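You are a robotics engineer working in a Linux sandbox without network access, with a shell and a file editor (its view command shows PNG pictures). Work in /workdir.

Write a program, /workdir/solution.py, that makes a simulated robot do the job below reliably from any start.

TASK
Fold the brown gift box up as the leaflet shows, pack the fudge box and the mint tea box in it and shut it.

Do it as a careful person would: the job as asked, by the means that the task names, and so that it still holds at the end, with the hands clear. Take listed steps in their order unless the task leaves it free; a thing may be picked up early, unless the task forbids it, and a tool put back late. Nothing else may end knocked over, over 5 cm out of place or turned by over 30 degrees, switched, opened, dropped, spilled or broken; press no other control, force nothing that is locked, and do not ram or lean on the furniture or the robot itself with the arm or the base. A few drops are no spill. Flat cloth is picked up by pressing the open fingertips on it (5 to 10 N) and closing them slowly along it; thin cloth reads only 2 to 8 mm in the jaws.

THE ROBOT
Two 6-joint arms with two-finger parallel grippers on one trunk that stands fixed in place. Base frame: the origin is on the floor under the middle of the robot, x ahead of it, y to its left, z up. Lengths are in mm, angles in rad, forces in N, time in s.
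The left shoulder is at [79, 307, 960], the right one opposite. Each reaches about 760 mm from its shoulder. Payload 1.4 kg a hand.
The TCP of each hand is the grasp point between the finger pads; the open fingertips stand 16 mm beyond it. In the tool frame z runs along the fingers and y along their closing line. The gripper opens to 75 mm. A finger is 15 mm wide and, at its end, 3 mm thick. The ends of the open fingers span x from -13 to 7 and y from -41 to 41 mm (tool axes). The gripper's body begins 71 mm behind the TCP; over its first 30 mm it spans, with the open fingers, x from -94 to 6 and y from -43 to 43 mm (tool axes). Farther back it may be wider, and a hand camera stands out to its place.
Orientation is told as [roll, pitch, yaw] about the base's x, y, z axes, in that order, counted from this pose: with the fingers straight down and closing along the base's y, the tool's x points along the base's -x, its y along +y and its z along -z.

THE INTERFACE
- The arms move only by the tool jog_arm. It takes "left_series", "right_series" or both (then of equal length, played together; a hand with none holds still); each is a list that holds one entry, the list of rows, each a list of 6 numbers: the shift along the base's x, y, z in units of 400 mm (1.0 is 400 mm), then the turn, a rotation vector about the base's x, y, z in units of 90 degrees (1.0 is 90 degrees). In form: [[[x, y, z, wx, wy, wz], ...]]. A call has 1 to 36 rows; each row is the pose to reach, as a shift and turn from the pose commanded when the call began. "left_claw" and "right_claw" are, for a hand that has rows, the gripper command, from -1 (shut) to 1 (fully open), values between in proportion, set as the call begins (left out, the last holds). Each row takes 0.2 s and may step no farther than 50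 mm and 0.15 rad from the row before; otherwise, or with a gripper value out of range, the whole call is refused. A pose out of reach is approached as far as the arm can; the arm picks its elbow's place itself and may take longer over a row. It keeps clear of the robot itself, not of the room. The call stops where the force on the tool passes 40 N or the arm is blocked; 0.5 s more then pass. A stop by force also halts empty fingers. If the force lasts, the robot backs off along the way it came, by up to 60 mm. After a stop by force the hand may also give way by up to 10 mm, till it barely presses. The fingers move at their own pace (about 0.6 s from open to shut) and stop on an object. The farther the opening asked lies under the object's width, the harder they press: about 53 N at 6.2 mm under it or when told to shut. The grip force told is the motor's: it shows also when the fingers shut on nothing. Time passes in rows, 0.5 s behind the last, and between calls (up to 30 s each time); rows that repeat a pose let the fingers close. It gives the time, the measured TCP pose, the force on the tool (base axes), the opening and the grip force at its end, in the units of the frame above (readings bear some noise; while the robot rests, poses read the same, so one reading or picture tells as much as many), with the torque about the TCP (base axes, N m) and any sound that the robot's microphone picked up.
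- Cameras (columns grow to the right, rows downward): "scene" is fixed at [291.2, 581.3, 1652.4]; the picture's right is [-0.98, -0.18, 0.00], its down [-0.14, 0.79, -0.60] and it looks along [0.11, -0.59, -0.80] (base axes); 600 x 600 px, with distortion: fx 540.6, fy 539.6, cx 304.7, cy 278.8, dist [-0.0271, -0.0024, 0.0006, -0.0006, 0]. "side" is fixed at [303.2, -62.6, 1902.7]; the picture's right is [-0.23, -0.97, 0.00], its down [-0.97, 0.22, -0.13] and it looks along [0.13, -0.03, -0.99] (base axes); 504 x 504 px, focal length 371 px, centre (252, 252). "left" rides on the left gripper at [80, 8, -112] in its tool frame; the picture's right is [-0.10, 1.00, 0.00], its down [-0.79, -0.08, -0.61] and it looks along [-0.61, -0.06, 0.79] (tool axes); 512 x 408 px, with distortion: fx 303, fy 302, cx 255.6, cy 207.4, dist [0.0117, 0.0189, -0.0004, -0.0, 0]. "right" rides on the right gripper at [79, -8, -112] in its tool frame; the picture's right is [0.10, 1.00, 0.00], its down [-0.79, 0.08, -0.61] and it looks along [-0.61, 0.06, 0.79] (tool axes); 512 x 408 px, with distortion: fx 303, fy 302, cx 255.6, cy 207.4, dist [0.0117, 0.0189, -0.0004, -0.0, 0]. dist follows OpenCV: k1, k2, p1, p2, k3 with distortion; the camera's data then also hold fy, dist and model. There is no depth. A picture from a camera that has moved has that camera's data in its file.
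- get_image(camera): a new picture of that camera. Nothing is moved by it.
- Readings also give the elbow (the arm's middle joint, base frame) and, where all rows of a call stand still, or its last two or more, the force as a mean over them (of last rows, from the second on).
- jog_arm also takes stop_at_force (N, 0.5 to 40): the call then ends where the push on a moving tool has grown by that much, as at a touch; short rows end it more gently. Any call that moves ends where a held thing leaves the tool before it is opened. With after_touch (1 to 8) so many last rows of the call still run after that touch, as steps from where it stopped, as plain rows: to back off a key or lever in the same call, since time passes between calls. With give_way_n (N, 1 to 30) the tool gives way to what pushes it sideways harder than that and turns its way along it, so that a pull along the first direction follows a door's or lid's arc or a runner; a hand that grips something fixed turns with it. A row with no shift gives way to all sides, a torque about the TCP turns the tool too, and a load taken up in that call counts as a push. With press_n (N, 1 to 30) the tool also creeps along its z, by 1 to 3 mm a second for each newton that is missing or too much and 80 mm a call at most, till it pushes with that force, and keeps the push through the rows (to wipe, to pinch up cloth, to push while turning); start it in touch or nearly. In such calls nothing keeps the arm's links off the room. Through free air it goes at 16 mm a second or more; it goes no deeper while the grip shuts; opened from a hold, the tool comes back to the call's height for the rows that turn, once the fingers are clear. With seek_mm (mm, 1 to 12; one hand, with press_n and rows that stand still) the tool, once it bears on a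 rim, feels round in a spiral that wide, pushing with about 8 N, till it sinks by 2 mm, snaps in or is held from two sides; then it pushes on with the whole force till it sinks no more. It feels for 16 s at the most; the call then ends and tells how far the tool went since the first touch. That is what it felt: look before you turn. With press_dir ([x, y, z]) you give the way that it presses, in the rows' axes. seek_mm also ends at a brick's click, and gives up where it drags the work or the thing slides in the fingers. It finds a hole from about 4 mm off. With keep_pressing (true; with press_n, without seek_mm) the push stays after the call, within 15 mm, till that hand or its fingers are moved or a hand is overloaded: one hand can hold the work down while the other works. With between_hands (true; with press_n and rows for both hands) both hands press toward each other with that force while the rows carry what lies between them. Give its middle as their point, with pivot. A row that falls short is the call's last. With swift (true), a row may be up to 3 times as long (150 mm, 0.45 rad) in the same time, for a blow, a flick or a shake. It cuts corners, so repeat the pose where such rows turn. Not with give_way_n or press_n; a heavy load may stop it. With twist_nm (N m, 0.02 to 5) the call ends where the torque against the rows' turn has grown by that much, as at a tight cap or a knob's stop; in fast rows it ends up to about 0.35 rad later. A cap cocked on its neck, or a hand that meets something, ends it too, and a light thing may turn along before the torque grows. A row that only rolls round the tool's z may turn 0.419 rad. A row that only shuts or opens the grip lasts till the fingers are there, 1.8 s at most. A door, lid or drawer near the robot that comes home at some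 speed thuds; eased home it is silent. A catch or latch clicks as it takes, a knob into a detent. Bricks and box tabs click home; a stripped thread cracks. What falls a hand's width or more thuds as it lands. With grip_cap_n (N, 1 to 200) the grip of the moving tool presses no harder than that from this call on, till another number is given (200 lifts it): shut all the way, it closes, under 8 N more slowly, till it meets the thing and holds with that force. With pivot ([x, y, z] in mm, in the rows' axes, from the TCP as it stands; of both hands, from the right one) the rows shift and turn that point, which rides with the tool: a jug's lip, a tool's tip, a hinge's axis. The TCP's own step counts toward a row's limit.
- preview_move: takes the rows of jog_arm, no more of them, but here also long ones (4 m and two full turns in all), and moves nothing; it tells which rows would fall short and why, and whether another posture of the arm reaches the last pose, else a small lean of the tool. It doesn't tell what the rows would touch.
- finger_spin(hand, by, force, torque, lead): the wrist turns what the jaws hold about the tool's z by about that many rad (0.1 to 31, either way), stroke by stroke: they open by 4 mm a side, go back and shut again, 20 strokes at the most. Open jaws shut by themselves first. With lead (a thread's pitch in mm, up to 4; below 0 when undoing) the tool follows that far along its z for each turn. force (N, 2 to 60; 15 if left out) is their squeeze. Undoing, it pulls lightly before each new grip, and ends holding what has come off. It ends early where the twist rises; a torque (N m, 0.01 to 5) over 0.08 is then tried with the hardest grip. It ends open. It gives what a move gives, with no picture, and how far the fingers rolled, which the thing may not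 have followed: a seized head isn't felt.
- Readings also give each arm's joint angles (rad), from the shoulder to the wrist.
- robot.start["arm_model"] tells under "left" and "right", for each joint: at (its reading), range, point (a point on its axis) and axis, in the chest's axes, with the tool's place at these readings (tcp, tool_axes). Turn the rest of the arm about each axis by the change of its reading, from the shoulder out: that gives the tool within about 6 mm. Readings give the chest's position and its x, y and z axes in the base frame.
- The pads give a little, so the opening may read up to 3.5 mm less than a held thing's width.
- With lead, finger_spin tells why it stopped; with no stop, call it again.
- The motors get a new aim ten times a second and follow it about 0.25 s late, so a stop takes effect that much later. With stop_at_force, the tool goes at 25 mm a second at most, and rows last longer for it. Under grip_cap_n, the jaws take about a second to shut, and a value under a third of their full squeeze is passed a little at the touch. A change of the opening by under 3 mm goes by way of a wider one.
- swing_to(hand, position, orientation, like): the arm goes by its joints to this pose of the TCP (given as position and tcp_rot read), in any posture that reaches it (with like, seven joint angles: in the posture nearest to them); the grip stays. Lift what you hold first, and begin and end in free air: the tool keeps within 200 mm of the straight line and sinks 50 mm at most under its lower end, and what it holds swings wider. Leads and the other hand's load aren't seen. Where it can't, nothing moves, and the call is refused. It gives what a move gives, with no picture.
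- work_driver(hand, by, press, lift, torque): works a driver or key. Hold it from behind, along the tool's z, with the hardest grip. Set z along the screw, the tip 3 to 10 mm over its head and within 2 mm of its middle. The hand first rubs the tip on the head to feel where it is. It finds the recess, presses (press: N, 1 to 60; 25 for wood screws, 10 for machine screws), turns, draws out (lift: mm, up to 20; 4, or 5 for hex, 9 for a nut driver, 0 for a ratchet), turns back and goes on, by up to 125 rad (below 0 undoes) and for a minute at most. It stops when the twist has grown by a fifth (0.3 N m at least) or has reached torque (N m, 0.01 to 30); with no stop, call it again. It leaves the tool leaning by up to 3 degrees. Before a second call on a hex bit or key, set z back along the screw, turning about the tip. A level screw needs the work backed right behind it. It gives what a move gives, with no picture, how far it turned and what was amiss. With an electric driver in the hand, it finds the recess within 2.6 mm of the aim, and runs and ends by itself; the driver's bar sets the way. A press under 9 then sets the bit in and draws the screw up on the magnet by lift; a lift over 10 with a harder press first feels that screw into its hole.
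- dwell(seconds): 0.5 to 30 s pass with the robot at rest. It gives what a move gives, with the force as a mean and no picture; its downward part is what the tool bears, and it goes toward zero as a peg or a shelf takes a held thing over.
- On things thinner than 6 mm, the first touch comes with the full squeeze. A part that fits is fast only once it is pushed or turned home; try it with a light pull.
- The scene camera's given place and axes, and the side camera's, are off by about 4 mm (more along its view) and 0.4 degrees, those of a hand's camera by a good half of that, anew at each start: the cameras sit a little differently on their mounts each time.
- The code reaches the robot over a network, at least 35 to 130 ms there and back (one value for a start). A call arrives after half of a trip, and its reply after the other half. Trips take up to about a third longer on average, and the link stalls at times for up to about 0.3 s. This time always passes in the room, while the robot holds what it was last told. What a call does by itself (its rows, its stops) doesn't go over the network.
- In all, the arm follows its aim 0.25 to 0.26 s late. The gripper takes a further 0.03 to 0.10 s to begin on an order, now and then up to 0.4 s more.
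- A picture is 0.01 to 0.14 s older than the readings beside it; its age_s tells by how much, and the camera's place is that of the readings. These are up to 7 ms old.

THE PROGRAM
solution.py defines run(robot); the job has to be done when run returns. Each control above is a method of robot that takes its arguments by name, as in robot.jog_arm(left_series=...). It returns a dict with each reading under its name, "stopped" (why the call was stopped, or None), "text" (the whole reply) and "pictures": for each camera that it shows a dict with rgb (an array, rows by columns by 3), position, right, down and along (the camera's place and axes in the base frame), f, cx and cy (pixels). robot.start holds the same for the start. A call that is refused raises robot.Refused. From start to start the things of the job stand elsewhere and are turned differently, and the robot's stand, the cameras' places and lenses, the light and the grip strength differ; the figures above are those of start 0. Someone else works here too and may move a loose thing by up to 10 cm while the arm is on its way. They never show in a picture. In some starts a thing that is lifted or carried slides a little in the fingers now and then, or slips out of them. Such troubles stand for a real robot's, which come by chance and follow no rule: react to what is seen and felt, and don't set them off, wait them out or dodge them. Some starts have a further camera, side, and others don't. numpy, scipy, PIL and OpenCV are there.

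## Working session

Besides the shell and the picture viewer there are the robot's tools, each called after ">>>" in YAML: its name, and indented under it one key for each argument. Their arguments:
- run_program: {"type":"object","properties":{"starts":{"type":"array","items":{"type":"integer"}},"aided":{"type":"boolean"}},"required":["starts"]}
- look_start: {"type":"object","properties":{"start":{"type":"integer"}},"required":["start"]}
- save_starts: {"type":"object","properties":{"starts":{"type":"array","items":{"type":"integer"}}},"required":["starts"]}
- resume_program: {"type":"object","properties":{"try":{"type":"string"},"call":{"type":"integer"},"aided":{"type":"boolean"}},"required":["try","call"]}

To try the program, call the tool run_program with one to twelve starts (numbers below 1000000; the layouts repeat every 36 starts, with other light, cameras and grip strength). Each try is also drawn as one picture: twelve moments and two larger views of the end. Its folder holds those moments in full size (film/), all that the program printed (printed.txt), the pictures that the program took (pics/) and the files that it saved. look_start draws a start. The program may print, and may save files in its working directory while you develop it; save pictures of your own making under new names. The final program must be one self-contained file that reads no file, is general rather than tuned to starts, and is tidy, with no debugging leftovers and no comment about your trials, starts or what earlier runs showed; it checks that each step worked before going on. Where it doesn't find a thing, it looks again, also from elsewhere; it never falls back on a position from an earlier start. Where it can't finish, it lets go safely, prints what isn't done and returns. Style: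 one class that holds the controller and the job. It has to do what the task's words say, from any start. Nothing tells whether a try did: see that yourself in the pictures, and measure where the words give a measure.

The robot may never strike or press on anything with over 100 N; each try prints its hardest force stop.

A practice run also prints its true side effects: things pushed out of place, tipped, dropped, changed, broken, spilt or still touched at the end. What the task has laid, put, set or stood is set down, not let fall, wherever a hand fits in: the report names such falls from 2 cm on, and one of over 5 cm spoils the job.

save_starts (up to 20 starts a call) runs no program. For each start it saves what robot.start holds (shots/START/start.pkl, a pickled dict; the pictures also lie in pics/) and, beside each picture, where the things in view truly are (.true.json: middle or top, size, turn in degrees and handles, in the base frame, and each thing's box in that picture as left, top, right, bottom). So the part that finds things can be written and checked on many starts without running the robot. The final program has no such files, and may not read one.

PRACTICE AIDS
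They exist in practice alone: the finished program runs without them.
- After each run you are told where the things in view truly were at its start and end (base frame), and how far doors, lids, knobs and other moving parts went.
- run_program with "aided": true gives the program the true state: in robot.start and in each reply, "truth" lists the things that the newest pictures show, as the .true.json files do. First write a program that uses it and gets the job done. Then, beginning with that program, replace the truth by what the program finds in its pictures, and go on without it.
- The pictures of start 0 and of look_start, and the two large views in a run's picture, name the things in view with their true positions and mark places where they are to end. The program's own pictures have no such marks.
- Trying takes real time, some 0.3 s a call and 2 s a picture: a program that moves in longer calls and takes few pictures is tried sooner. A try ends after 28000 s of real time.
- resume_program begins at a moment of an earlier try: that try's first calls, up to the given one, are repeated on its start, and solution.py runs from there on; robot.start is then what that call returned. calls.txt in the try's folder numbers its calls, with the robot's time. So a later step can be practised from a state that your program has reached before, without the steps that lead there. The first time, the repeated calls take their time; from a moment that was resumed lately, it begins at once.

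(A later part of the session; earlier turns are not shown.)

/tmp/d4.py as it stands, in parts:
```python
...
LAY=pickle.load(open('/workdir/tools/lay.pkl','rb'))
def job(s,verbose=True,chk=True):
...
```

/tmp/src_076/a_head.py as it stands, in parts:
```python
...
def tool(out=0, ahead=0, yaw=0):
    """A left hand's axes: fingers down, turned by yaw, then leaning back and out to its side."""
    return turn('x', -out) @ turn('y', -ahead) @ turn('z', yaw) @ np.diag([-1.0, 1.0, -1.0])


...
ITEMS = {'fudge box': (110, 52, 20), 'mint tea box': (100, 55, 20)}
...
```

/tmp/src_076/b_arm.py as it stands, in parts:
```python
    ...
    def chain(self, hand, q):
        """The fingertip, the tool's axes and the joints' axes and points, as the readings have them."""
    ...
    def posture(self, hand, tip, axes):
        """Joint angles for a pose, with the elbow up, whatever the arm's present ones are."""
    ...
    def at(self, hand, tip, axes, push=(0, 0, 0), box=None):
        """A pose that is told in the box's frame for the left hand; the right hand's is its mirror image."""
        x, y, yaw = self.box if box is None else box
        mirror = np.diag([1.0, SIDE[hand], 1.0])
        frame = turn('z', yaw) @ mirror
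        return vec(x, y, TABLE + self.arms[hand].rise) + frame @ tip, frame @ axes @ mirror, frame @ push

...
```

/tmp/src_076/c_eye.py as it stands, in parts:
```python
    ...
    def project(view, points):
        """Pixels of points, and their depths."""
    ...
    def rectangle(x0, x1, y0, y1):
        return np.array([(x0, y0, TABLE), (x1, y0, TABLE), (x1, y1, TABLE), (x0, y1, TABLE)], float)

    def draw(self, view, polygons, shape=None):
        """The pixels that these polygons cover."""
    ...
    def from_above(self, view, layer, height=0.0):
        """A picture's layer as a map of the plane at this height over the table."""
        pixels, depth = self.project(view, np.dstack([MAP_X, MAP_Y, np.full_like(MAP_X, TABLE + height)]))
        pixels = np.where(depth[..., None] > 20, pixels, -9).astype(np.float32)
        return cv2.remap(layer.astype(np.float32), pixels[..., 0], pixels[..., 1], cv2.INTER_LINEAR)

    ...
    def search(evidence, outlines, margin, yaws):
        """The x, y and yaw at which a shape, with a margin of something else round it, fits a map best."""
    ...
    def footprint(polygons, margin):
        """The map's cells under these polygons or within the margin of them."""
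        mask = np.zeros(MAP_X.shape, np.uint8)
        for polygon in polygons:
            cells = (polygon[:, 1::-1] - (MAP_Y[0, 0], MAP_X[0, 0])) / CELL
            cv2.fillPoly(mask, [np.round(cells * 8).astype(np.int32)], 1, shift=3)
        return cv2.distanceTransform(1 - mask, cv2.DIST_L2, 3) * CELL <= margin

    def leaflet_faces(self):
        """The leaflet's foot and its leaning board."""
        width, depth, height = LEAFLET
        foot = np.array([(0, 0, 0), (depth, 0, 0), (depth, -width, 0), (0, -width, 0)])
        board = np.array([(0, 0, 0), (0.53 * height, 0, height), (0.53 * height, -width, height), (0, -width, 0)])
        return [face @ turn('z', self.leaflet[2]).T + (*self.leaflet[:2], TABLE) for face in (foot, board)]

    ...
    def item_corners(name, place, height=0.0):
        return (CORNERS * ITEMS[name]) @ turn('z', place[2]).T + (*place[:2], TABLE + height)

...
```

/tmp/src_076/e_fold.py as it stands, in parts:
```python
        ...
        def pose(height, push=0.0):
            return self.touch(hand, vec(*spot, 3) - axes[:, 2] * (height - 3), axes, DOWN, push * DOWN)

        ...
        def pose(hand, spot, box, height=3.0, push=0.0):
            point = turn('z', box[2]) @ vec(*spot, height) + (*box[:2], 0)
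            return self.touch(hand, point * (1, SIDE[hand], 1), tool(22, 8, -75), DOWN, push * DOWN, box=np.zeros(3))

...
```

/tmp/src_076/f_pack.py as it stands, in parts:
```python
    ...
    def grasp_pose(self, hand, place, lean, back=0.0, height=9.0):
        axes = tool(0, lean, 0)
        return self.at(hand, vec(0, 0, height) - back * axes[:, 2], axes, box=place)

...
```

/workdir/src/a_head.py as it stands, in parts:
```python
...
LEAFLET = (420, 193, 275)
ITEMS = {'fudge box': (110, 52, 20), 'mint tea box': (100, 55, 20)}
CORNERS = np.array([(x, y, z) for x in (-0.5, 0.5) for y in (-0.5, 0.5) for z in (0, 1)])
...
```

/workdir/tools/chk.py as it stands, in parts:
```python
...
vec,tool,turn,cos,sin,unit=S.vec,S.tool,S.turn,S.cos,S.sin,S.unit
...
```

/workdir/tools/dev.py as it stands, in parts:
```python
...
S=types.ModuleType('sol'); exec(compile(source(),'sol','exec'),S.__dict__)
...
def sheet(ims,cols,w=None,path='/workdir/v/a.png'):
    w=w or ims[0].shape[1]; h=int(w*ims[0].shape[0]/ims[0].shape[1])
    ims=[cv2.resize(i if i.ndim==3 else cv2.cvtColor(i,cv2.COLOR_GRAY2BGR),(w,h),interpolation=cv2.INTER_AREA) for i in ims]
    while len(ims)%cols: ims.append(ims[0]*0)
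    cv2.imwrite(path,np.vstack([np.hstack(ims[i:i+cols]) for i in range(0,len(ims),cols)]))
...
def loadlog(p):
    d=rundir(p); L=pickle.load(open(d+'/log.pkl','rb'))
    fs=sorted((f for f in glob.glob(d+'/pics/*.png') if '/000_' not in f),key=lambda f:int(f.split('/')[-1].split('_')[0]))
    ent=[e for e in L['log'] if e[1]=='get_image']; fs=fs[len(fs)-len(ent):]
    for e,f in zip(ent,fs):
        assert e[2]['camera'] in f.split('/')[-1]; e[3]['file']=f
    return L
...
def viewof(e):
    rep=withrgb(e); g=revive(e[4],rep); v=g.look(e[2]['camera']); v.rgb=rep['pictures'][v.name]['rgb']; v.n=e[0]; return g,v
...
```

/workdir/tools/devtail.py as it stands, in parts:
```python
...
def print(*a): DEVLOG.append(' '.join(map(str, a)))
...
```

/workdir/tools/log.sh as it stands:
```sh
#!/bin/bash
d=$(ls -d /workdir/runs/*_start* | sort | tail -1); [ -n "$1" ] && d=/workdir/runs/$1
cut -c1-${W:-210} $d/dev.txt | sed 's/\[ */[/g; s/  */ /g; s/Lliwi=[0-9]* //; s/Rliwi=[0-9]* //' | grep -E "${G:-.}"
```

```bash
cd /workdir && cat > /tmp/f.sh <<'E'
#!/bin/bash
# f.sh RUN FROM TO : a step's log without the finished hinges
W=400 /workdir/tools/log.sh $1 | sed -n "/^== $2 /,/^== $3 /p" | sed -E 's/[LR](baea|frea|inwa|ouwa|wato)=[0-9-]+ //g' | cut -c1-${W:-200}
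E
chmod +x /tmp/f.sh; /tmp/f.sh 076_start12 13 14 | head -30; /tmp/f.sh 076_start12 16 end; echo; /tmp/f.sh 076_start1 16 end
```

```text
== 13 call 425 t=637 bawa=86 frwa=90 box[428, 4, 741]-2/0
 pack the mint tea box f[437, 44, 753]178/0 m[378, -422, 750]-180/0
#430 EST 0.57 [431. 2.6 -2. ] d[-1.7 2.7 -1.2] | bawa=86 frwa=90 box[428, 4, 741]-2/0
#434 item [378.3 -425.8 -177.8] 0.89 L[-64 343 192] e[-1 3 2] a0 F[0 0 -1] g74.5 R[-55 386 68] e[-3 0 -2] a1 F[-1 1 2] g75.2 | bawa=86 frwa=90 box[428, 4, 741]-2/0
#434 FAIL pick<pack<pack_item L[-64 343 192] e[-1 3 2] a0 F[0 0 -1] g74.5 R[-55 386 68] e[-3 0 -2] a1 F[-1 1 2] g75.2 | bawa=86 frwa=90 box[428, 4, 741]-2/0
Trouble in the step "pack the mint tea box": the right arm cannot reach [379. -393. 811.].
#444 EST 0.48 [430.7 2.9 -1.6] d[-0.4 0.3 0.4] | bawa=86 frwa=90 box[428, 4, 741]-2/0
#447 item [373. -405. 71.] 0.53 L[-60 343 190] e[1 0 0] a0 F[0 -1 0] g74.5 R[-85 439 69] e[-2 0 -1] a1 F[0 0 0] g75.2 | bawa=86 frwa=90 box[428, 4, 741]-2/0
#447 FAIL pick<pack<pack_item L[-60 343 190] e[1 0 0] a0 F[0 -1 0] g74.5 R[-85 439 69] e[-2 0 -1] a1 F[0 0 0] g75.2 | bawa=86 frwa=90 box[428, 4, 741]-2/0
Trouble in the step "pack the mint tea box": the mint tea box is no longer where it was.
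#457 EST 0.47 [430.6 2.8 -1.6] d[-0. -0.1 0. ] | bawa=86 frwa=90 box[428, 4, 741]-2/0
#460 item [380.2 -423.8 -0.7] 0.95 L[-60 343 190] e[0 0 0] a0 F[-1 0 0] g74.5 R[-90 444 69] e[-1 0 -1] a1 F[0 0 1] g75.2 | bawa=86 frwa=90 box[428, 4, 741]-2/0
#462 item [380.2 -425.8 0.3] 0.98 L[-60 343 190] e[0 0 0] a0 F[0 0 1] g74.5 R[-73 428 71] e[1 0 1] a1 F[1 2 0] g75.2 | bawa=86 frwa=90 box[428, 4, 741]-2/0
#464 gripped L[-60 343 190] e[0 0 0] a0 F[1 1 0] g74.5 R[-38 430 9] e[0 0 1] a0 F[0 0 0] g53.4 | bawa=86 frwa=90 box[428, 4, 741]-2/0
#467 in hand [0.1 0.1] 0.95 R[-22 188 91] e[-2 -2 -4] a1 F[1 0 -1] g53.0 | bawa=86 frwa=90 box[428, 4, 741]-2/0
#469 down R[13 39 15] e[-2 0 4] a0 F[-1 -1 4] g53.0 | bawa=86 frwa=90 box[430, 3, 741]-1/0
#473 inside [444. -37. -0.8] 0.93 R[-11 28 135] e[-1 3 0] a1 F[-2 3 -2] g75.0 | bawa=86 frwa=90 box[429, 0, 741]-1/0
== 14 call 473 t=707 bawa=86 frwa=90 box[429, 0, 741]-1/0
== 16 call 531 t=800 bawa=86 frwa=90 box[401, -1, 741]-1/0
 tuck the flap in and shut the lid f[409, 40, 753]178/0 m[412, -43, 753]178/0
#536 EST 0.57 [403.3 -3.1 -1.1] d[-0.2 -0.2 0. ] | bawa=86 frwa=90 box[401, -1, 741]-1/0
#540 lid held R[71 35 232] e[-2 0 -2] a1 F[-5 -1 0] g2.0 | bawa=86 frwa=90 li=2 box[400, -3, 742]-1/0
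#541 flap bent 74 R[6 36 202] e[1 1 0] a1 F[0 2 5] g2.0 | bawa=86 frwa=90 li=12 tufl=64 box[399, -4, 741]-1/0
#543 flap b R[6 35 179] e[6 4 9] a2 F[0 2 6] g37.0 | bawa=87 frwa=90 li=9 tufl=79 box[399, -4, 741]-1/0
#544 flap 4.5 R[6 36 165] e[4 5 3] a2 F[-3 2 5] g37.0 | bawa=87 frwa=90 li=10 tufl=101 box[399, -4, 741]-1/0
#545 upright R[24 36 172] e[5 5 4] a2 F[-2 1 3] g36.9 | bawa=87 frwa=90 tufl=100 box[399, -4, 741]-1/0
#547 astride L[46 16 175] e[-3 -2 1] a1 F[-3 2 0] g75.1 R[23 36 169] e[4 5 1] a1 F[-1 1 4] g36.6 | bawa=87 frwa=90 tufl=105 box[399, -4, 741]-1/0
#548 handed L[51 19 168] e[2 1 -6] a1 F[-2 1 -1] g52.2 R[21 36 159] e[2 5 -9] a2 F[-1 -1 2] g36.6 | bawa=84 frwa=90 li=-6 tufl=122 box[375, 0, 747]-2/4
#549 handed L[52 20 168] e[3 2 -6] a1 F[-2 0 0] g52.2 R[21 33 166] e[1 2 -2] a1 F[0 -1 0] g36.3 | bawa=84 frwa=90 li=-6 tufl=122 box[376, 0, 746]-2/4
#552 box held L[50 20 168] e[1 2 -6] a1 F[-1 0 0] g52.4 R[-43 76 64] e[0 -1 3] a0 F[1 -1 7] g0.0 | bawa=84 frwa=90 li=-9 tufl=122 box[378, 0, 742]-3/0
#553 12 (53.9) L[33 19 166] e[6 1 0] a0 F[5 1 4] g52.2 R[-43 76 63] e[0 -1 3] a0 F[0 -1 6] g0.0 | bawa=84 frwa=90 tufl=122 box[378, 0, 741]-3/0
#554 FAIL lower_lid<shut_lid L[18 188 242] e[-2 -2 2] a1 F[3 0 1] g75.0 R[-43 76 63] e[0 -1 2] a0 F[0 -1 7] g0.0 | bawa=84 frwa=90 tufl=59 box[378, 0, 741]-3/0
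Trouble in the step "tuck the flap in and shut the lid": the tuck flap slipped from the fingers.
#568 EST 0.39 [386.5 -3.6 -1.8] d[-16.8 -0.5 -0.7] | bawa=84 frwa=90 tufl=59 box[377, -2, 741]-2/0
#573 EST 0.54 [379.5 -3.4 -2. ] d[-7. 0.2 -0.2] li=-7 tufl=60 | bawa=84 frwa=90 tufl=59 box[377, -2, 741]-2/0
#578 lid held R[49 36 217] e[-1 1 0] a1 F[1 -1 2] g2.3 | bawa=84 frwa=90 tufl=56 box[377, -3, 742]-2/0
#579 flap bent 72 R[7 36 203] e[2 1 0] a1 F[0 1 6] g2.1 | bawa=88 frwa=90 li=9 tufl=65 box[375, -4, 741]-2/0
#581 flap b R[-9 44 130] e[-8 13 -40] a8 F[0 0 0] g35.4 | bawa=88 frwa=90 tufl=73 box[375, -4, 741]-2/0
#582 flap 4.5 R[-10 46 117] e[-11 15 -45] a10 F[0 0 1] g35.4 | bawa=88 frwa=90 tufl=72 box[375, -4, 741]-2/0
#582 FAIL bend_flap<shut_lid L[-13 345 184] e[-2 0 -6] a1 F[-1 -1 0] g75.0 R[-10 46 117] e[-11 15 -45] a10 F[0 0 1] g35.4 | bawa=88 frwa=90 tufl=72 box[375, -4, 741]-2/0
Trouble in the step "tuck the flap in and shut the lid": the tuck flap does not bend.
#591 EST 0.53 [377.8 -11.2 -2.3] d[-1.7 -7.8 -0.3] | bawa=88 frwa=90 tufl=58 box[376, -9, 741]-2/0
#595 held L[-68 45 34] e[-3 0 -1] a1 F[-1 0 9] g2.2 R[-20 347 189] e[0 -1 -1] a0 F[0 0 0] g74.6 | bawa=88 frwa=90 tufl=58 box[394, -1, 741]-1/0
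#603 EST 0.52 [395.6 -2.3 -1.2] d[-4.4 -2.3 -1.2] | bawa=88 frwa=90 tufl=58 box[394, -1, 741]-1/0
#608 EST 0.63 [394.3 -1.7 -1. ] d[-1.3 0.6 0.3] li=-2 tufl=56 | bawa=88 frwa=90 tufl=58 box[394, -1, 741]-1/0
#613 lid held R[38 36 216] e[-1 1 -1] a0 F[-1 2 2] g1.8 | bawa=88 frwa=90 tufl=55 box[394, -1, 742]-1/0
#614 flap bent 72 R[8 37 203] e[3 2 0] a1 F[1 0 4] g2.4 | bawa=88 frwa=90 li=9 tufl=65 box[392, -1, 741]-1/0
#616 flap b R[-10 43 131] e[-9 12 -39] a8 F[0 -1 1] g35.5 | bawa=88 frwa=90 tufl=73 box[392, -2, 741]-1/0
#617 flap 4.5 R[-10 45 117] e[-11 14 -45] a10 F[-1 0 2] g35.5 | bawa=88 frwa=90 tufl=72 box[392, -2, 741]-1/0
#617 FAIL bend_flap<shut_lid L[-23 345 186] e[-3 0 -4] a1 F[0 0 1] g75.0 R[-10 45 117] e[-11 14 -45] a10 F[-1 0 2] g35.5 | bawa=88 frwa=90 tufl=72 box[392, -2, 741]-1/0
n.py", line 1755, in run
 try: experiment(g)
 ~~~~~~~~~~^^^
 File "solution.py", line 1763, in experiment
 g.run_from(0)
 ~~~~~~~~~~^^^
 File "solution.py", line 1742, in run_from
 if not s.attempt(*st): return SUMMARY.append('GAVE UP')
 ~~~~~~~~~^^^^^
 File "solution.py", line 1738, in attempt
 return GiftBoxPacker.attempt(s, what, logged, *a)
 ~~~~~~~~~~~~~~~~~~~~~^^^^^^^^^^^^^^^^^^^^^
 File "solution.py", line 1669, in attempt
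 step(*arguments)
 ~~~~^^^^^^^^^^^^
 File "solution.py", line 1735, in logged
 if s.fails >= MAX_FAILS: raise SystemError('enough')
 ^^^^^^^^^^^^^^^^^^^^^^^^^^^
SystemError: enough
#617 died L[-23 345 186] e[-3 0 -4] a1 F[0 0 1] g75.0 R[-10 45 117] e[-11 14 -45] a10 F[-1 0 2] g35.5 | bawa=88 frwa=90 tufl=72 box[392, -2, 741]-1/0

== 16 call 459 t=766 bawa=87 frwa=90 box[403, 4, 741]-2/0
 tuck the flap in and shut the lid f[411, 45, 753]-1/0 m[412, -37, 753]174/0
#464 EST 0.64 [403.9 -1.9 -1.2] d[-0.2 -0. -0. ] | bawa=87 frwa=90 box[403, 4, 741]-2/0
#468 lid held R[70 34 234] e[-2 -1 0] a1 F[-2 -1 1] g1.8 | bawa=87 frwa=90 box[403, 4, 741]-2/0
#469 flap bent 74 R[5 34 203] e[0 -1 2] a0 F[-1 2 7] g1.8 | bawa=87 frwa=90 li=10 tufl=67 box[401, 3, 741]-1/0
#471 flap b R[3 34 173] e[3 3 3] a1 F[0 0 5] g37.1 | bawa=87 frwa=90 li=9 tufl=92 box[401, 3, 741]-1/0
#472 flap 4.5 R[4 35 163] e[3 4 1] a1 F[-2 2 6] g36.9 | bawa=87 frwa=90 li=10 tufl=108 box[401, 3, 741]-1/0
#473 upright R[23 34 172] e[3 3 4] a1 F[-1 1 3] g36.8 | bawa=87 frwa=90 tufl=103 box[401, 3, 742]-1/0
#475 astride L[44 15 177] e[-4 -3 3] a1 F[-4 1 0] g74.3 R[23 35 170] e[3 4 2] a1 F[-1 1 2] g36.8 | bawa=87 frwa=90 tufl=106 box[401, 3, 741]-1/0
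#476 handed L[47 15 179] e[-2 -3 5] a1 F[-2 0 1] g42.7 R[21 34 164] e[1 3 -4] a1 F[-1 2 5] g36.8 | bawa=87 frwa=90 tufl=115 box[401, 3, 741]-1/0
#477 handed L[44 15 176] e[-4 -3 2] a1 F[-1 0 2] g42.8 R[19 33 162] e[0 2 -5] a1 F[-1 -1 1] g36.6 | bawa=87 frwa=90 tufl=117 box[401, 3, 742]-1/0
#480 box held L[44 16 175] e[-5 -2 1] a1 F[-1 0 3] g42.7 R[-43 77 62] e[0 0 1] a0 F[-1 1 8] g0.0 | bawa=87 frwa=90 tufl=118 box[401, 3, 741]-1/0
#481 12 (3.1) L[16 16 159] e[-11 -2 -8] a3 F[4 -2 2] g43.0 R[-43 77 62] e[0 0 1] a0 F[0 0 8] g0.0 | bawa=91 frwa=90 li=12 tufl=125 box[401, 3, 741]-1/0
#482 22 (2.8) L[4 16 152] e[-6 -1 -4] a2 F[3 -2 3] g43.0 R[-43 77 62] e[0 0 1] a0 F[-1 -1 7] g0.0 | bawa=91 frwa=90 li=20 tufl=125 box[401, 3, 741]-1/0
#483 32 (1.9) L[-5 16 144] e[-1 -1 -1] a1 F[3 0 3] g42.7 R[-43 77 62] e[0 0 1] a0 F[-1 1 7] g0.0 | bawa=91 frwa=90 li=27 tufl=126 box[401, 3, 741]-1/0
#486 44 (2.6) L[-25 17 125] e[-7 0 -3] a2 F[1 -1 5] g43.0 R[-56 133 116] e[2 -1 2] a1 F[3 -1 -1] g0.0 | bawa=91 frwa=90 li=43 tufl=124 box[400, 4, 741]-1/0
#487 54 (2.2) L[-35 17 108] e[-7 0 -4] a2 F[0 0 5] g43.0 R[-56 133 116] e[2 -1 2] a1 F[2 -2 0] g0.0 | bawa=91 frwa=90 li=56 tufl=122 box[400, 4, 741]-1/0
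#488 62 (2.3) L[-41 18 92] e[-8 0 -7] a3 F[0 -1 3] g43.0 R[-56 133 116] e[2 -1 2] a1 F[2 -1 -1] g0.0 | bawa=91 frwa=90 li=67 tufl=120 box[400, 4, 741]-1/0
#489 71 (0.4) L[-39 15 83] e[-1 -2 0] a1 F[-2 1 6] g42.5 R[-56 133 116] e[2 -1 2] a1 F[2 -1 -1] g0.0 | bawa=91 frwa=90 li=71 tufl=120 box[408, 3, 741]0/0
#491 taken L[-38 15 84] e[-1 -2 1] a1 F[0 0 6] g42.3 R[-31 56 97] e[-3 5 -1] a2 F[0 1 6] g0.0 | bawa=91 frwa=90 li=75 tufl=121 box[408, 2, 741]0/0
#493 let go L[-77 66 125] e[4 0 5] a1 F[1 -2 -2] g75.2 R[-30 54 97] e[-1 3 -1] a1 F[0 0 4] g0.0 | bawa=91 frwa=86 li=75 tufl=99 box[410, 4, 741]-1/0
#494 shut L[-79 67 123] e[2 1 3] a1 F[1 -2 -2] g75.2 R[-35 57 69] e[0 6 -2] a2 F[0 3 13] g0.0 | bawa=91 frwa=86 li=91 tufl=89 box[409, 3, 741]-1/0
#503 EST 0.62 [404.4 -3.9 -1.2] d[0.5 -2. -0. ] | bawa=91 frwa=86 li=91 tufl=89 box[409, 3, 741]-1/0
#503 SHOWS lid 0.98 true 90.9
== end call 503 t=844 bawa=91 frwa=86 li=91 tufl=89 box[409, 3, 741]-1/0
```

```bash
cd /workdir && for d in runs/0[5-7]*_start*; do [ -f $d/dev.txt ] && grep -A1 -h "heard: click" $d/dev.txt | grep -o "press [0-9]* [0-9.]*\|roll [0-9]*\|loose\|heard: [a-z, ]*" | tr '\n' ' ' | sed "s|^|$(basename $d) |; s/heard: //g" && echo; done | grep click
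```

```text
056_start1 click, click press 32 9.3 
056_start15 click, click press 26 9.3 
056_start31 click, click press 32 8.6 
056_start5 click, click press 32 8.6 
057_start0 click, click press 26 9.3 click, click press 32 9.3 
057_start14 click, click press 26 9.3 click, click press 32 9.3 
057_start22 click, click press 26 9.3 click, click press 26 9.3 
057_start3 click, click press 26 9.3 click, click press 26 9.3 
057_start6 click, click press 26 9.3 
071_start1 click, click press 26 9.3 click, click press 26 9.3 
071_start2 click, click press 26 9.3 click, click press 26 9.3 
071_start4 click, click press 26 9.3 click, click press 26 9.3 
071_start6 click, click press 26 9.3 click, click press 32 9.3 
071_start7 click, click press 26 9.3 click, click press 26 9.3 
071_start8 click, click press 26 9.3 click, click press 26 9.3 
076_start1 click, click press 26 9.3 click, click press 26 9.3 
076_start12 click, click press 26 9.3 click, click press 26 9.3 
076_start23 click, click press 26 9.3 click, click press 26 9.3 
076_start28 click, click press 26 9.3 click, click 
076_start3 click, click press 26 9.3 click, click press 26 9.3 
076_start32 click, click press 26 9.3 click, click press 26 9.3 
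076_start9 click, click press 26 9.3 click, click press 26 9.3 
```

```bash
cd /workdir && for d in runs/07[1-6]*_start*; do [ -f $d/dev.txt ] && grep -E "^== 16|handed|box held|[0-9]+ \([0-9.]+\) L|^== end" $d/dev.txt | grep -oE "^== 16|^== end|handed|[0-9]+ \([0-9.]+\)|[LR]liwi=[0-9-]+|tufl=[0-9]+" | tr '\n' ' ' | sed "s|^|$(basename $d) |; s/liwi=//g; s/tufl=/f/g" | cut -c1-330 && echo; done | grep "L[0-9]"
```

```text
071_start1 == 16 L86 R87 
071_start2 == 16 L88 R88 == end L89 R89 f89 
071_start4 == 16 L84 R86 == end L89 R89 f89 
071_start6 == 16 L85 R87 == end L89 R89 f89 
071_start7 == 16 L88 R84 == end L89 R89 f89 
071_start8 == 16 L87 R88 == end L89 R89 f89 
072_start14 == 16 L87 R90 handed L87 R90 f131 11 (2.4) L87 R90 f133 24 (2.3) L87 R90 f139 38 (22.6) L87 R90 f133 
073_start14 == 16 L87 R90 handed L87 R90 f115 handed L87 R90 f126 handed L87 R90 f125 handed L87 R90 f127 9 (0.6) L87 R90 f127 22 (1.3) L87 R90 f136 37 (1.9) L87 R90 f137 52 (3.0) L87 R90 f137 62 (3.7) L88 R90 f136 71 (5.0) L88 R90 f135 
074_start14 == 16 L87 R90 handed L87 R90 f111 handed L87 R90 f132 handed L87 R90 f131 L87 R90 f131 20 (0.3) L87 R90 f134 32 (1.4) L87 R90 f138 44 (1.9) L87 R90 f137 54 (2.9) L87 R90 f137 62 (3.9) L88 R90 f136 71 (4.3) L88 R90 f136 
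075_start14 == 16 L87 R90 handed L87 R90 f122 handed L87 R90 f122 L87 R90 f121 12 (1.7) L87 R90 f125 22 (1.7) L87 R90 f125 32 (1.3) L87 R90 f127 44 (2.1) L88 R90 f127 54 (3.0) L88 R90 f127 62 (2.6) L89 R90 f122 71 (0.0) L89 R90 f122 == end L89 R90 f89 
076_start1 == 16 L88 R90 handed L88 R90 f115 handed L88 R90 f117 L88 R90 f118 12 (3.1) L88 R90 f125 22 (2.8) L88 R90 f125 32 (1.9) L88 R90 f126 44 (2.6) L88 R90 f124 54 (2.2) L88 R90 f122 62 (2.3) L89 R90 f120 71 (0.4) L89 R90 f120 == end L89 R90 f89 
076_start12 == 16 L87 R89 handed L87 R89 f122 handed L87 R89 f122 L87 R89 f122 12 (53.9) L87 R89 f122 
076_start23 == 16 L88 R89 handed L88 R89 f118 handed L88 R89 f118 L88 R89 f118 12 (1.8) L88 R89 f121 22 (2.4) L88 R89 f122 32 (1.1) L88 R89 f124 44 (2.5) L88 R88 f122 54 (2.5) L88 R88 f122 62 (2.7) L89 R89 f119 71 (0.1) L89 R89 f119 == end L89 R89 f89 
076_start3 == 16 L90 R86 handed L89 R86 f115 handed L89 R86 f114 L89 R86 f114 12 (2.3) L89 R86 f119 22 (2.3) L89 R86 f119 32 (2.3) L89 R86 f120 44 (3.0) L89 R88 f118 54 (2.8) L89 R88 f117 62 (2.3) L89 R89 f115 71 (0.0) L89 R89 f113 == end L89 R89 f89 
076_start9 == 16 L88 R87 handed L88 R87 f116 handed L88 R87 f116 L88 R87 f115 12 (2.4) L88 R87 f118 22 (3.4) L88 R87 f117 32 (3.2) L88 R87 f117 44 (2.9) L88 R88 f114 54 (2.8) L88 R88 f113 62 (2.6) L89 R89 f108 71 (0.0) L89 R89 f105 == end L89 R89 f89 
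```

```bash
cd /workdir && cat > /tmp/sp.py <<'E'
"""coarse item estimates on logged survey pictures"""
import sys; sys.path.insert(0,'/workdir/tools')
from chk import *
import os
out=[]
for run in sys.argv[1:]:
    L=loadlog(run); log=L['log']; groups=[]; cur=[]; T={}
    for e in log:
        for t in e[3].get('truth') or []: T[t['name']]=t
        if e[1]=='get_image': cur.append(e)
        else:
            if len(cur)>=3: groups.append((cur[:4],{n:T.get(n) for n in S.ITEMS}))
            cur=[]
    m={k:v[0] for k,v in L['marks'].items()}
    seen=set()
    for grp,tr in groups:
        n0=grp[0][0]
        if not (m['1']<=n0<m.get('2',999)+6 or m.get('12',999)<=n0<m.get('14',999)): continue
        key=(n0>m.get('12',999),)+tuple(tuple(np.round(np.array(t['centre'])/15)) for t in tr.values() if t)
        if key in seen: continue
        seen.add(key)
        views=[]
        for e in grp:
            g,v=viewof(e); size=np.ones((13,13) if v.name in S.HANDS else (5,5))
            bare=g.draw(v,[g.rectangle(*g.table)])&~g.draw(v,g.leaflet_faces()); v.clear&=cv2.erode(np.uint8(bare),size)>0; views.append(v)
        for name,t in tr.items():
            if not t or t['centre'][2]>752: continue
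            maps=[cv2.morphologyEx(g.from_above(v,v.items[name]&v.clear,15),cv2.MORPH_CLOSE,np.ones((5,5))) for v in views]
            sn=sum(g.from_above(v,v.clear,15) for v in views)
            ev=(2*np.clip(1.5*sum(maps)/np.maximum(sn,.7),0,1)-1)*np.minimum(sn,1); ev[~g.footprint([g.rectangle(*g.table)],20)]=-1
            sc,p=g.search(ev,[(S.CORNERS*S.ITEMS[name])[[0,2,6,4]]],3,np.arange(-90,90,6))
            err=p-vec(*t['centre'][:2],t['yaw']); err[2]=(err[2]+90)%180-90
            fp=g.footprint([g.item_corners(name,vec(*t['centre'][:2],t['yaw']))[[0,2,6,4]]],0)
            out.append((sc,f"{run[4:]} #{n0} {name[0]} {np.round(t['centre'][:2]).astype(int)} sc {sc:.2f} err {err.round().astype(int)} seen {np.minimum(sn,1)[fp].mean():.2f} cams {len(views)}"))
for sc,l in sorted(out): print(l)
E
python3 /tmp/sp.py 076_start1 076_start5 076_start23 076_start28 076_start32 076_start3 076_start9 076_start12 071_start2 071_start4 071_start6 071_start7 071_start8 > /tmp/sp.txt; wc -l /tmp/sp.txt; head -48 /tmp/sp.txt; tail -n +49 /tmp/sp.txt | grep -oE "err \[.*\]" | tr -d '[]' | awk '{e=sqrt($2*$2+$3*$3); a=$4<0?-$4:$4; if(e>m)m=e; if(a>y)y=a; s+=e; n++} END {print n, s/n, m, y}'
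```

```text
114 /tmp/sp.txt
start32 #581 m [ 364 -420] sc 0.46 err [-4 25 -6] seen 1.00 cams 4
start9 #59 f [491 428] sc 0.51 err [ 4 -3 11] seen 1.00 cams 4
start9 #42 f [533 368] sc 0.52 err [ 2 -3 -3] seen 1.00 cams 4
start9 #184 f [491 428] sc 0.55 err [ 4 -3 11] seen 1.00 cams 4
start9 #59 m [ 417 -338] sc 0.56 err [ 8  3 21] seen 1.00 cams 4
start8 #59 m [ 459 -420] sc 0.56 err [ 1 10 18] seen 1.00 cams 4
start9 #616 f [491 428] sc 0.57 err [ 4  2 11] seen 1.00 cams 4
start32 #502 m [ 364 -420] sc 0.57 err [-4 15 24] seen 1.00 cams 4
start9 #42 m [ 417 -338] sc 0.57 err [ 8  3 21] seen 1.00 cams 4
start9 #635 m [ 413 -419] sc 0.58 err [  7  29 -12] seen 1.00 cams 4
start9 #616 m [ 413 -419] sc 0.58 err [  7  24 -12] seen 1.00 cams 4
start9 #78 f [491 428] sc 0.59 err [ 4 -3 11] seen 1.00 cams 4
start12 #427 m [ 378 -422] sc 0.59 err [-23   7  72] seen 1.00 cams 4
start12 #408 m [ 378 -422] sc 0.59 err [-28   7  54] seen 1.00 cams 4
start7 #444 m [ 460 -419] sc 0.59 err [ 0 -1  1] seen 1.00 cams 4
start2 #59 f [378 423] sc 0.60 err [-3  2 11] seen 1.00 cams 4
start12 #59 f [379 420] sc 0.61 err [  1   0 -11] seen 0.99 cams 4
start12 #76 m [ 374 -421] sc 0.62 err [ 1 16 19] seen 1.00 cams 4
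start2 #408 f [381 384] sc 0.63 err [ -1   1 -13] seen 1.00 cams 4
start4 #42 f [559 324] sc 0.63 err [1 6 1] seen 1.00 cams 4
start12 #76 f [379 420] sc 0.64 err [-4  0  1] seen 0.99 cams 4
start2 #42 f [356 313] sc 0.64 err [-1 -3 -7] seen 1.00 cams 4
start8 #475 m [ 458 -420] sc 0.66 err [ 2 -5  0] seen 1.00 cams 4
start4 #59 f [559 324] sc 0.66 err [1 6 1] seen 1.00 cams 4
start6 #59 f [450 411] sc 0.66 err [ 5 14  1] seen 1.00 cams 4
start5 #178 f [663 246] sc 0.66 err [  2 -11   3] seen 1.00 cams 4
start12 #42 m [ 356 -399] sc 0.67 err [-1 -1 -4] seen 1.00 cams 4
start9 #184 m [ 412 -418] sc 0.67 err [  3  28 -15] seen 1.00 cams 4
start8 #88 m [ 457 -420] sc 0.68 err [ 3 10  0] seen 1.00 cams 4
start7 #59 f [458 422] sc 0.69 err [-3  3  0] seen 1.00 cams 4
start6 #76 f [450 411] sc 0.69 err [  5   9 -11] seen 1.00 cams 4
start6 #412 m [ 492 -430] sc 0.69 err [3 5 1] seen 1.00 cams 4
start9 #78 m [ 413 -419] sc 0.69 err [ 7 34 -8] seen 1.00 cams 4
start3 #77 m [ 423 -414] sc 0.69 err [-8  4  0] seen 0.93 cams 4
start8 #456 m [ 458 -420] sc 0.70 err [  2   0 -12] seen 1.00 cams 4
start3 #77 f [463 427] sc 0.70 err [-8 -2  1] seen 1.00 cams 4
start2 #76 f [378 423] sc 0.70 err [-3  2 11] seen 1.00 cams 4
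start32 #59 m [ 377 -424] sc 0.70 err [ 3 14  1] seen 1.00 cams 4
start32 #42 f [636 338] sc 0.70 err [4 2 2] seen 1.00 cams 4
start12 #59 m [ 356 -399] sc 0.70 err [ 4 -1 -4] seen 1.00 cams 4
start7 #42 f [448 362] sc 0.71 err [-3  3 -4] seen 1.00 cams 4
start6 #393 f [450 411] sc 0.71 err [  5   9 -11] seen 1.00 cams 4
start12 #42 f [377 242] sc 0.71 err [-2  3 -7] seen 1.00 cams 4
start7 #76 m [ 460 -419] sc 0.71 err [  0 -11   1] seen 1.00 cams 4
start8 #42 m [ 451 -321] sc 0.71 err [-1 -4 -7] seen 1.00 cams 4
start3 #60 f [463 427] sc 0.71 err [-3 -2  1] seen 1.00 cams 4
start3 #113 m [ 429 -413] sc 0.72 err [-9  3  0] seen 0.93 cams 4
start12 #408 f [379 420] sc 0.72 err [-4  0  1] seen 0.99 cams 4
66 6.84929 16.9706 12
```

```bash
cd /workdir && cat > /tmp/sp2.py <<'E'
import sys; sys.path.insert(0,'/workdir/tools')
from chk import *
ims=[]
for run,n0,name in (('076_start12',427,'mint tea box'),('076_start9',78,'mint tea box'),('076_start9',59,'fudge box')):
    L=loadlog(run); T={}
    for e in L['log']:
        if e[0]<=n0+3:
            for t in e[3].get('truth') or []: T[t['name']]=t
    c=vec(*T[name]['centre'])
    for e in [e for e in L['log'] if n0<=e[0]<n0+4]:
        g,v=viewof(e); im=v.rgb[...,::-1].copy(); im[~v.clear]=im[~v.clear]*.6+(100,0,0); im[v.items[name]&v.clear]=(255,0,255)
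        p=g.project(v,c)[0].astype(int); im=cv2.copyMakeBorder(im,300,300,300,300,0); p=np.clip(p,-150,600)+300; r=130 if v.name in S.HANDS else 60
        im=cv2.resize(im[p[1]-r:p[1]+r,p[0]-r:p[0]+r],(300,300)); cv2.putText(im,f'{run[4:]} {v.name}',(3,16),0,.5,(0,255,255)); ims.append(im)
sheet(ims,4)
E
python3 /tmp/sp2.py
```

```text
(no output)
```

View /workdir/v/a.png

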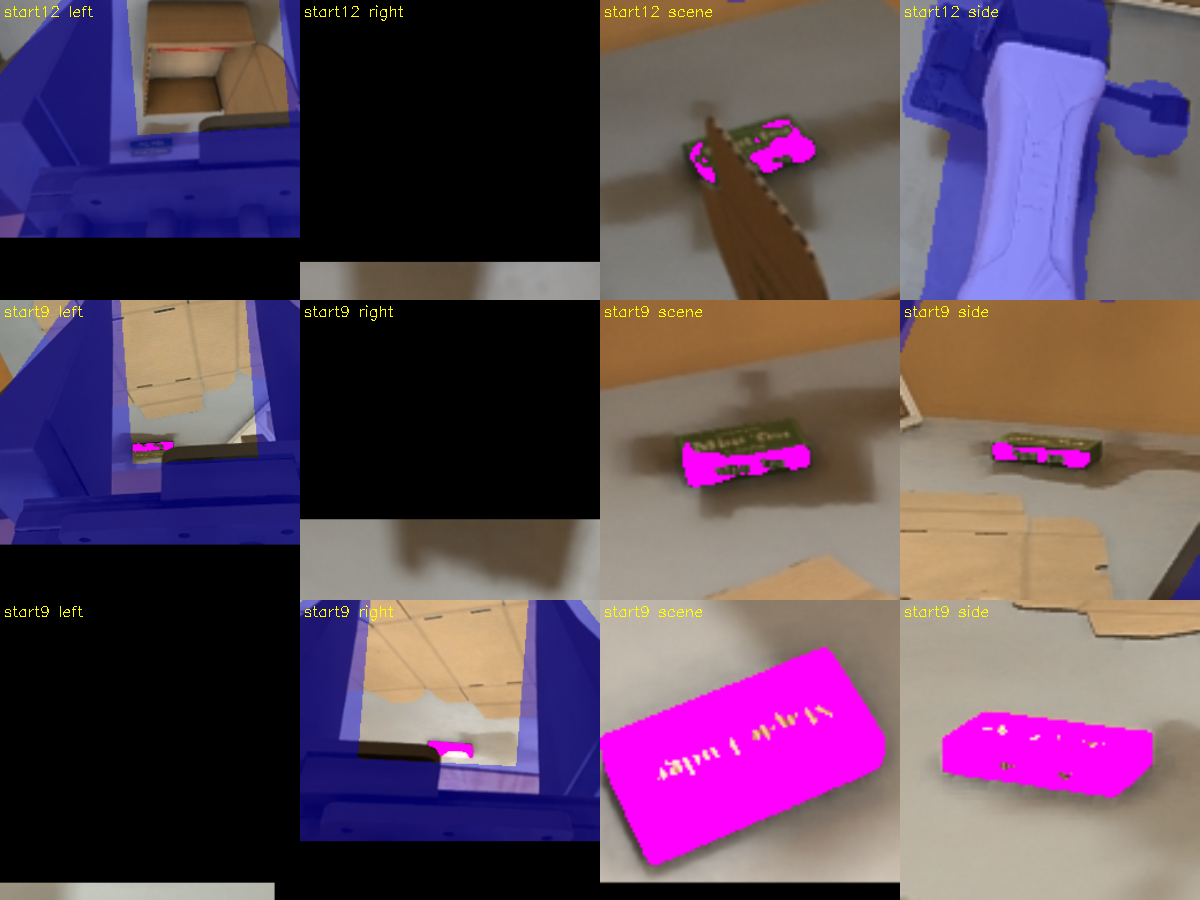

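```bash
cd /workdir && cat > /tmp/n1.py <<'E'
import sys; sys.path.insert(0,'/tmp')
from d4 import *
g=job(5,chk=False); h='left'; a=g.arms[h]
print(a.point[0],a.point[1],[np.linalg.norm(a.point[i+1]-a.point[i]).round() for i in range(5)])
def span(pose):
    q=g.posture(h,*pose[:2])
    if q is None: return '   --  '
    P=g.chain(h,q)[3]; L=a.limits; m=np.degrees(np.minimum(q-L[:,0],L[:,1]-q))
    return f'{np.linalg.norm(P[3]-P[1]):3.0f}/{np.degrees(q[2]):3.0f}'
for yaw in (0,45,70,90):
  print('yaw',yaw)
  for lean in (45,30,15,0,-15):
    print(f'{lean:4d}',*[span(g.grasp_pose(h,vec(x,307,-yaw),lean,0,35)) for x in range(540,741,25)])
print('hook')
for lean in (45,50):
    print(lean,*[f'{x}:'+span(g.at(h,(0,0,z),tool(0,lean,0),box=(x,307,0))) for x in range(700,821,30) for z in (4,50)])
for s in range(36):
    box,table,leaflet,items=LAY[s]
    for (n,p),hh in zip(items.items(),S.HANDS):
        d=np.hypot(p[0]-79,abs(p[1])-307)
        if d>480: print(s,n[0],p.round(),round(d),'box',box.round(),'leaflet',leaflet.round(),'table',np.round(table))
E
python3 /tmp/n1.py
```

```text
[ 59.9 300.2 919.1] [ 76.2 288.7 960. ] [np.float64(46.0), np.float64(264.0), np.float64(252.0), np.float64(84.0), np.float64(53.0)]
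yaw 0
  45 311/120 336/113 361/105 386/ 97 411/ 88 436/ 79 461/ 67 486/ 53 511/ 30
  30 375/101 399/ 92 424/ 83 449/ 73 474/ 61 499/ 44    --      --      --  
  15 443/ 76 467/ 64 492/ 49    --      --      --      --      --      --  
   0 509/ 33    --      --      --      --      --      --      --      --  
 -15    --      --      --      --      --      --      --      --      --  
yaw 45
  45 364/104 388/ 96 412/ 88 436/ 79 460/ 68 485/ 54 509/ 33    --      --  
  30 405/ 91 429/ 81 454/ 71 478/ 58 503/ 40    --      --      --      --  
  15 450/ 73 474/ 60 499/ 43    --      --      --      --      --      --  
   0 497/ 45    --      --      --      --      --      --      --      --  
 -15    --      --      --      --      --      --      --      --      --  
yaw 70
  45 431/ 81 454/ 71 478/ 58 501/ 41    --      --      --      --      --  
  30 441/ 76 465/ 65 490/ 51 514/ 24    --      --      --      --      --  
  15 459/ 68 483/ 55 508/ 34    --      --      --      --      --      --  
   0 482/ 56 506/ 36    --      --      --      --      --      --      --  
 -15 509/ 33    --      --      --      --      --      --      --      --  
yaw 90
  45 489/ 51 513/ 27    --      --      --      --      --      --      --  
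  30 474/ 60 498/ 44    --      --      --      --      --      --      --  
  15 467/ 64 492/ 49 516/ 15    --      --      --      --      --      --  
   0 467/ 64 492/ 49 516/ 14    --      --      --      --      --      --  
 -15 474/ 61 498/ 44    --      --      --      --      --      --      --  
hook
45 700:470/ 63 700:472/ 62 730:500/ 43 730:502/ 41 760:   --   760:   --   790:   --   790:   --   820:   --   820:   --  
50 700:453/ 71 700:453/ 71 730:482/ 55 730:483/ 55 760:512/ 28 760:513/ 27 790:   --   790:   --   820:   --   820:   --  
0 f [576. 158. -78.] 519 box [412. -99.   4.] leaflet [ 711. -214.  -17.] table [ 235.  930. -690.  500.]
4 f [559. 324. -49.] 480 box [419.  49.  10.] leaflet [ 672. -115.   -0.] table [ 230.  925. -545.  650.]
5 f [693. 220. -70.] 620 box [458. -34. -27.] leaflet [ 738. -205.   -4.] table [ 280.  970. -645.  545.]
18 f [584. 173. -66.] 522 box [ 426. -138.   29.] leaflet [ 643. -260.   -4.] table [ 180.  880. -700.  495.]
19 f [620. 135.  -9.] 568 box [413. -69.   4.] leaflet [ 647. -220.   -2.] table [ 170.  880. -695.  505.]
23 f [680. 230. -62.] 606 box [462.   1.  -0.] leaflet [ 712. -105.   -0.] table [ 235.  930. -545.  500.]
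32 f [636. 338.  76.] 558 box [387. 121.  -5.] leaflet [615. -70. -12.] table [ 180.  875. -545.  650.]
33 f [557. 383.  75.] 484 box [278.  63.  10.] leaflet [622. -65.  -0.] table [ 170.  830. -545.  630.]
```

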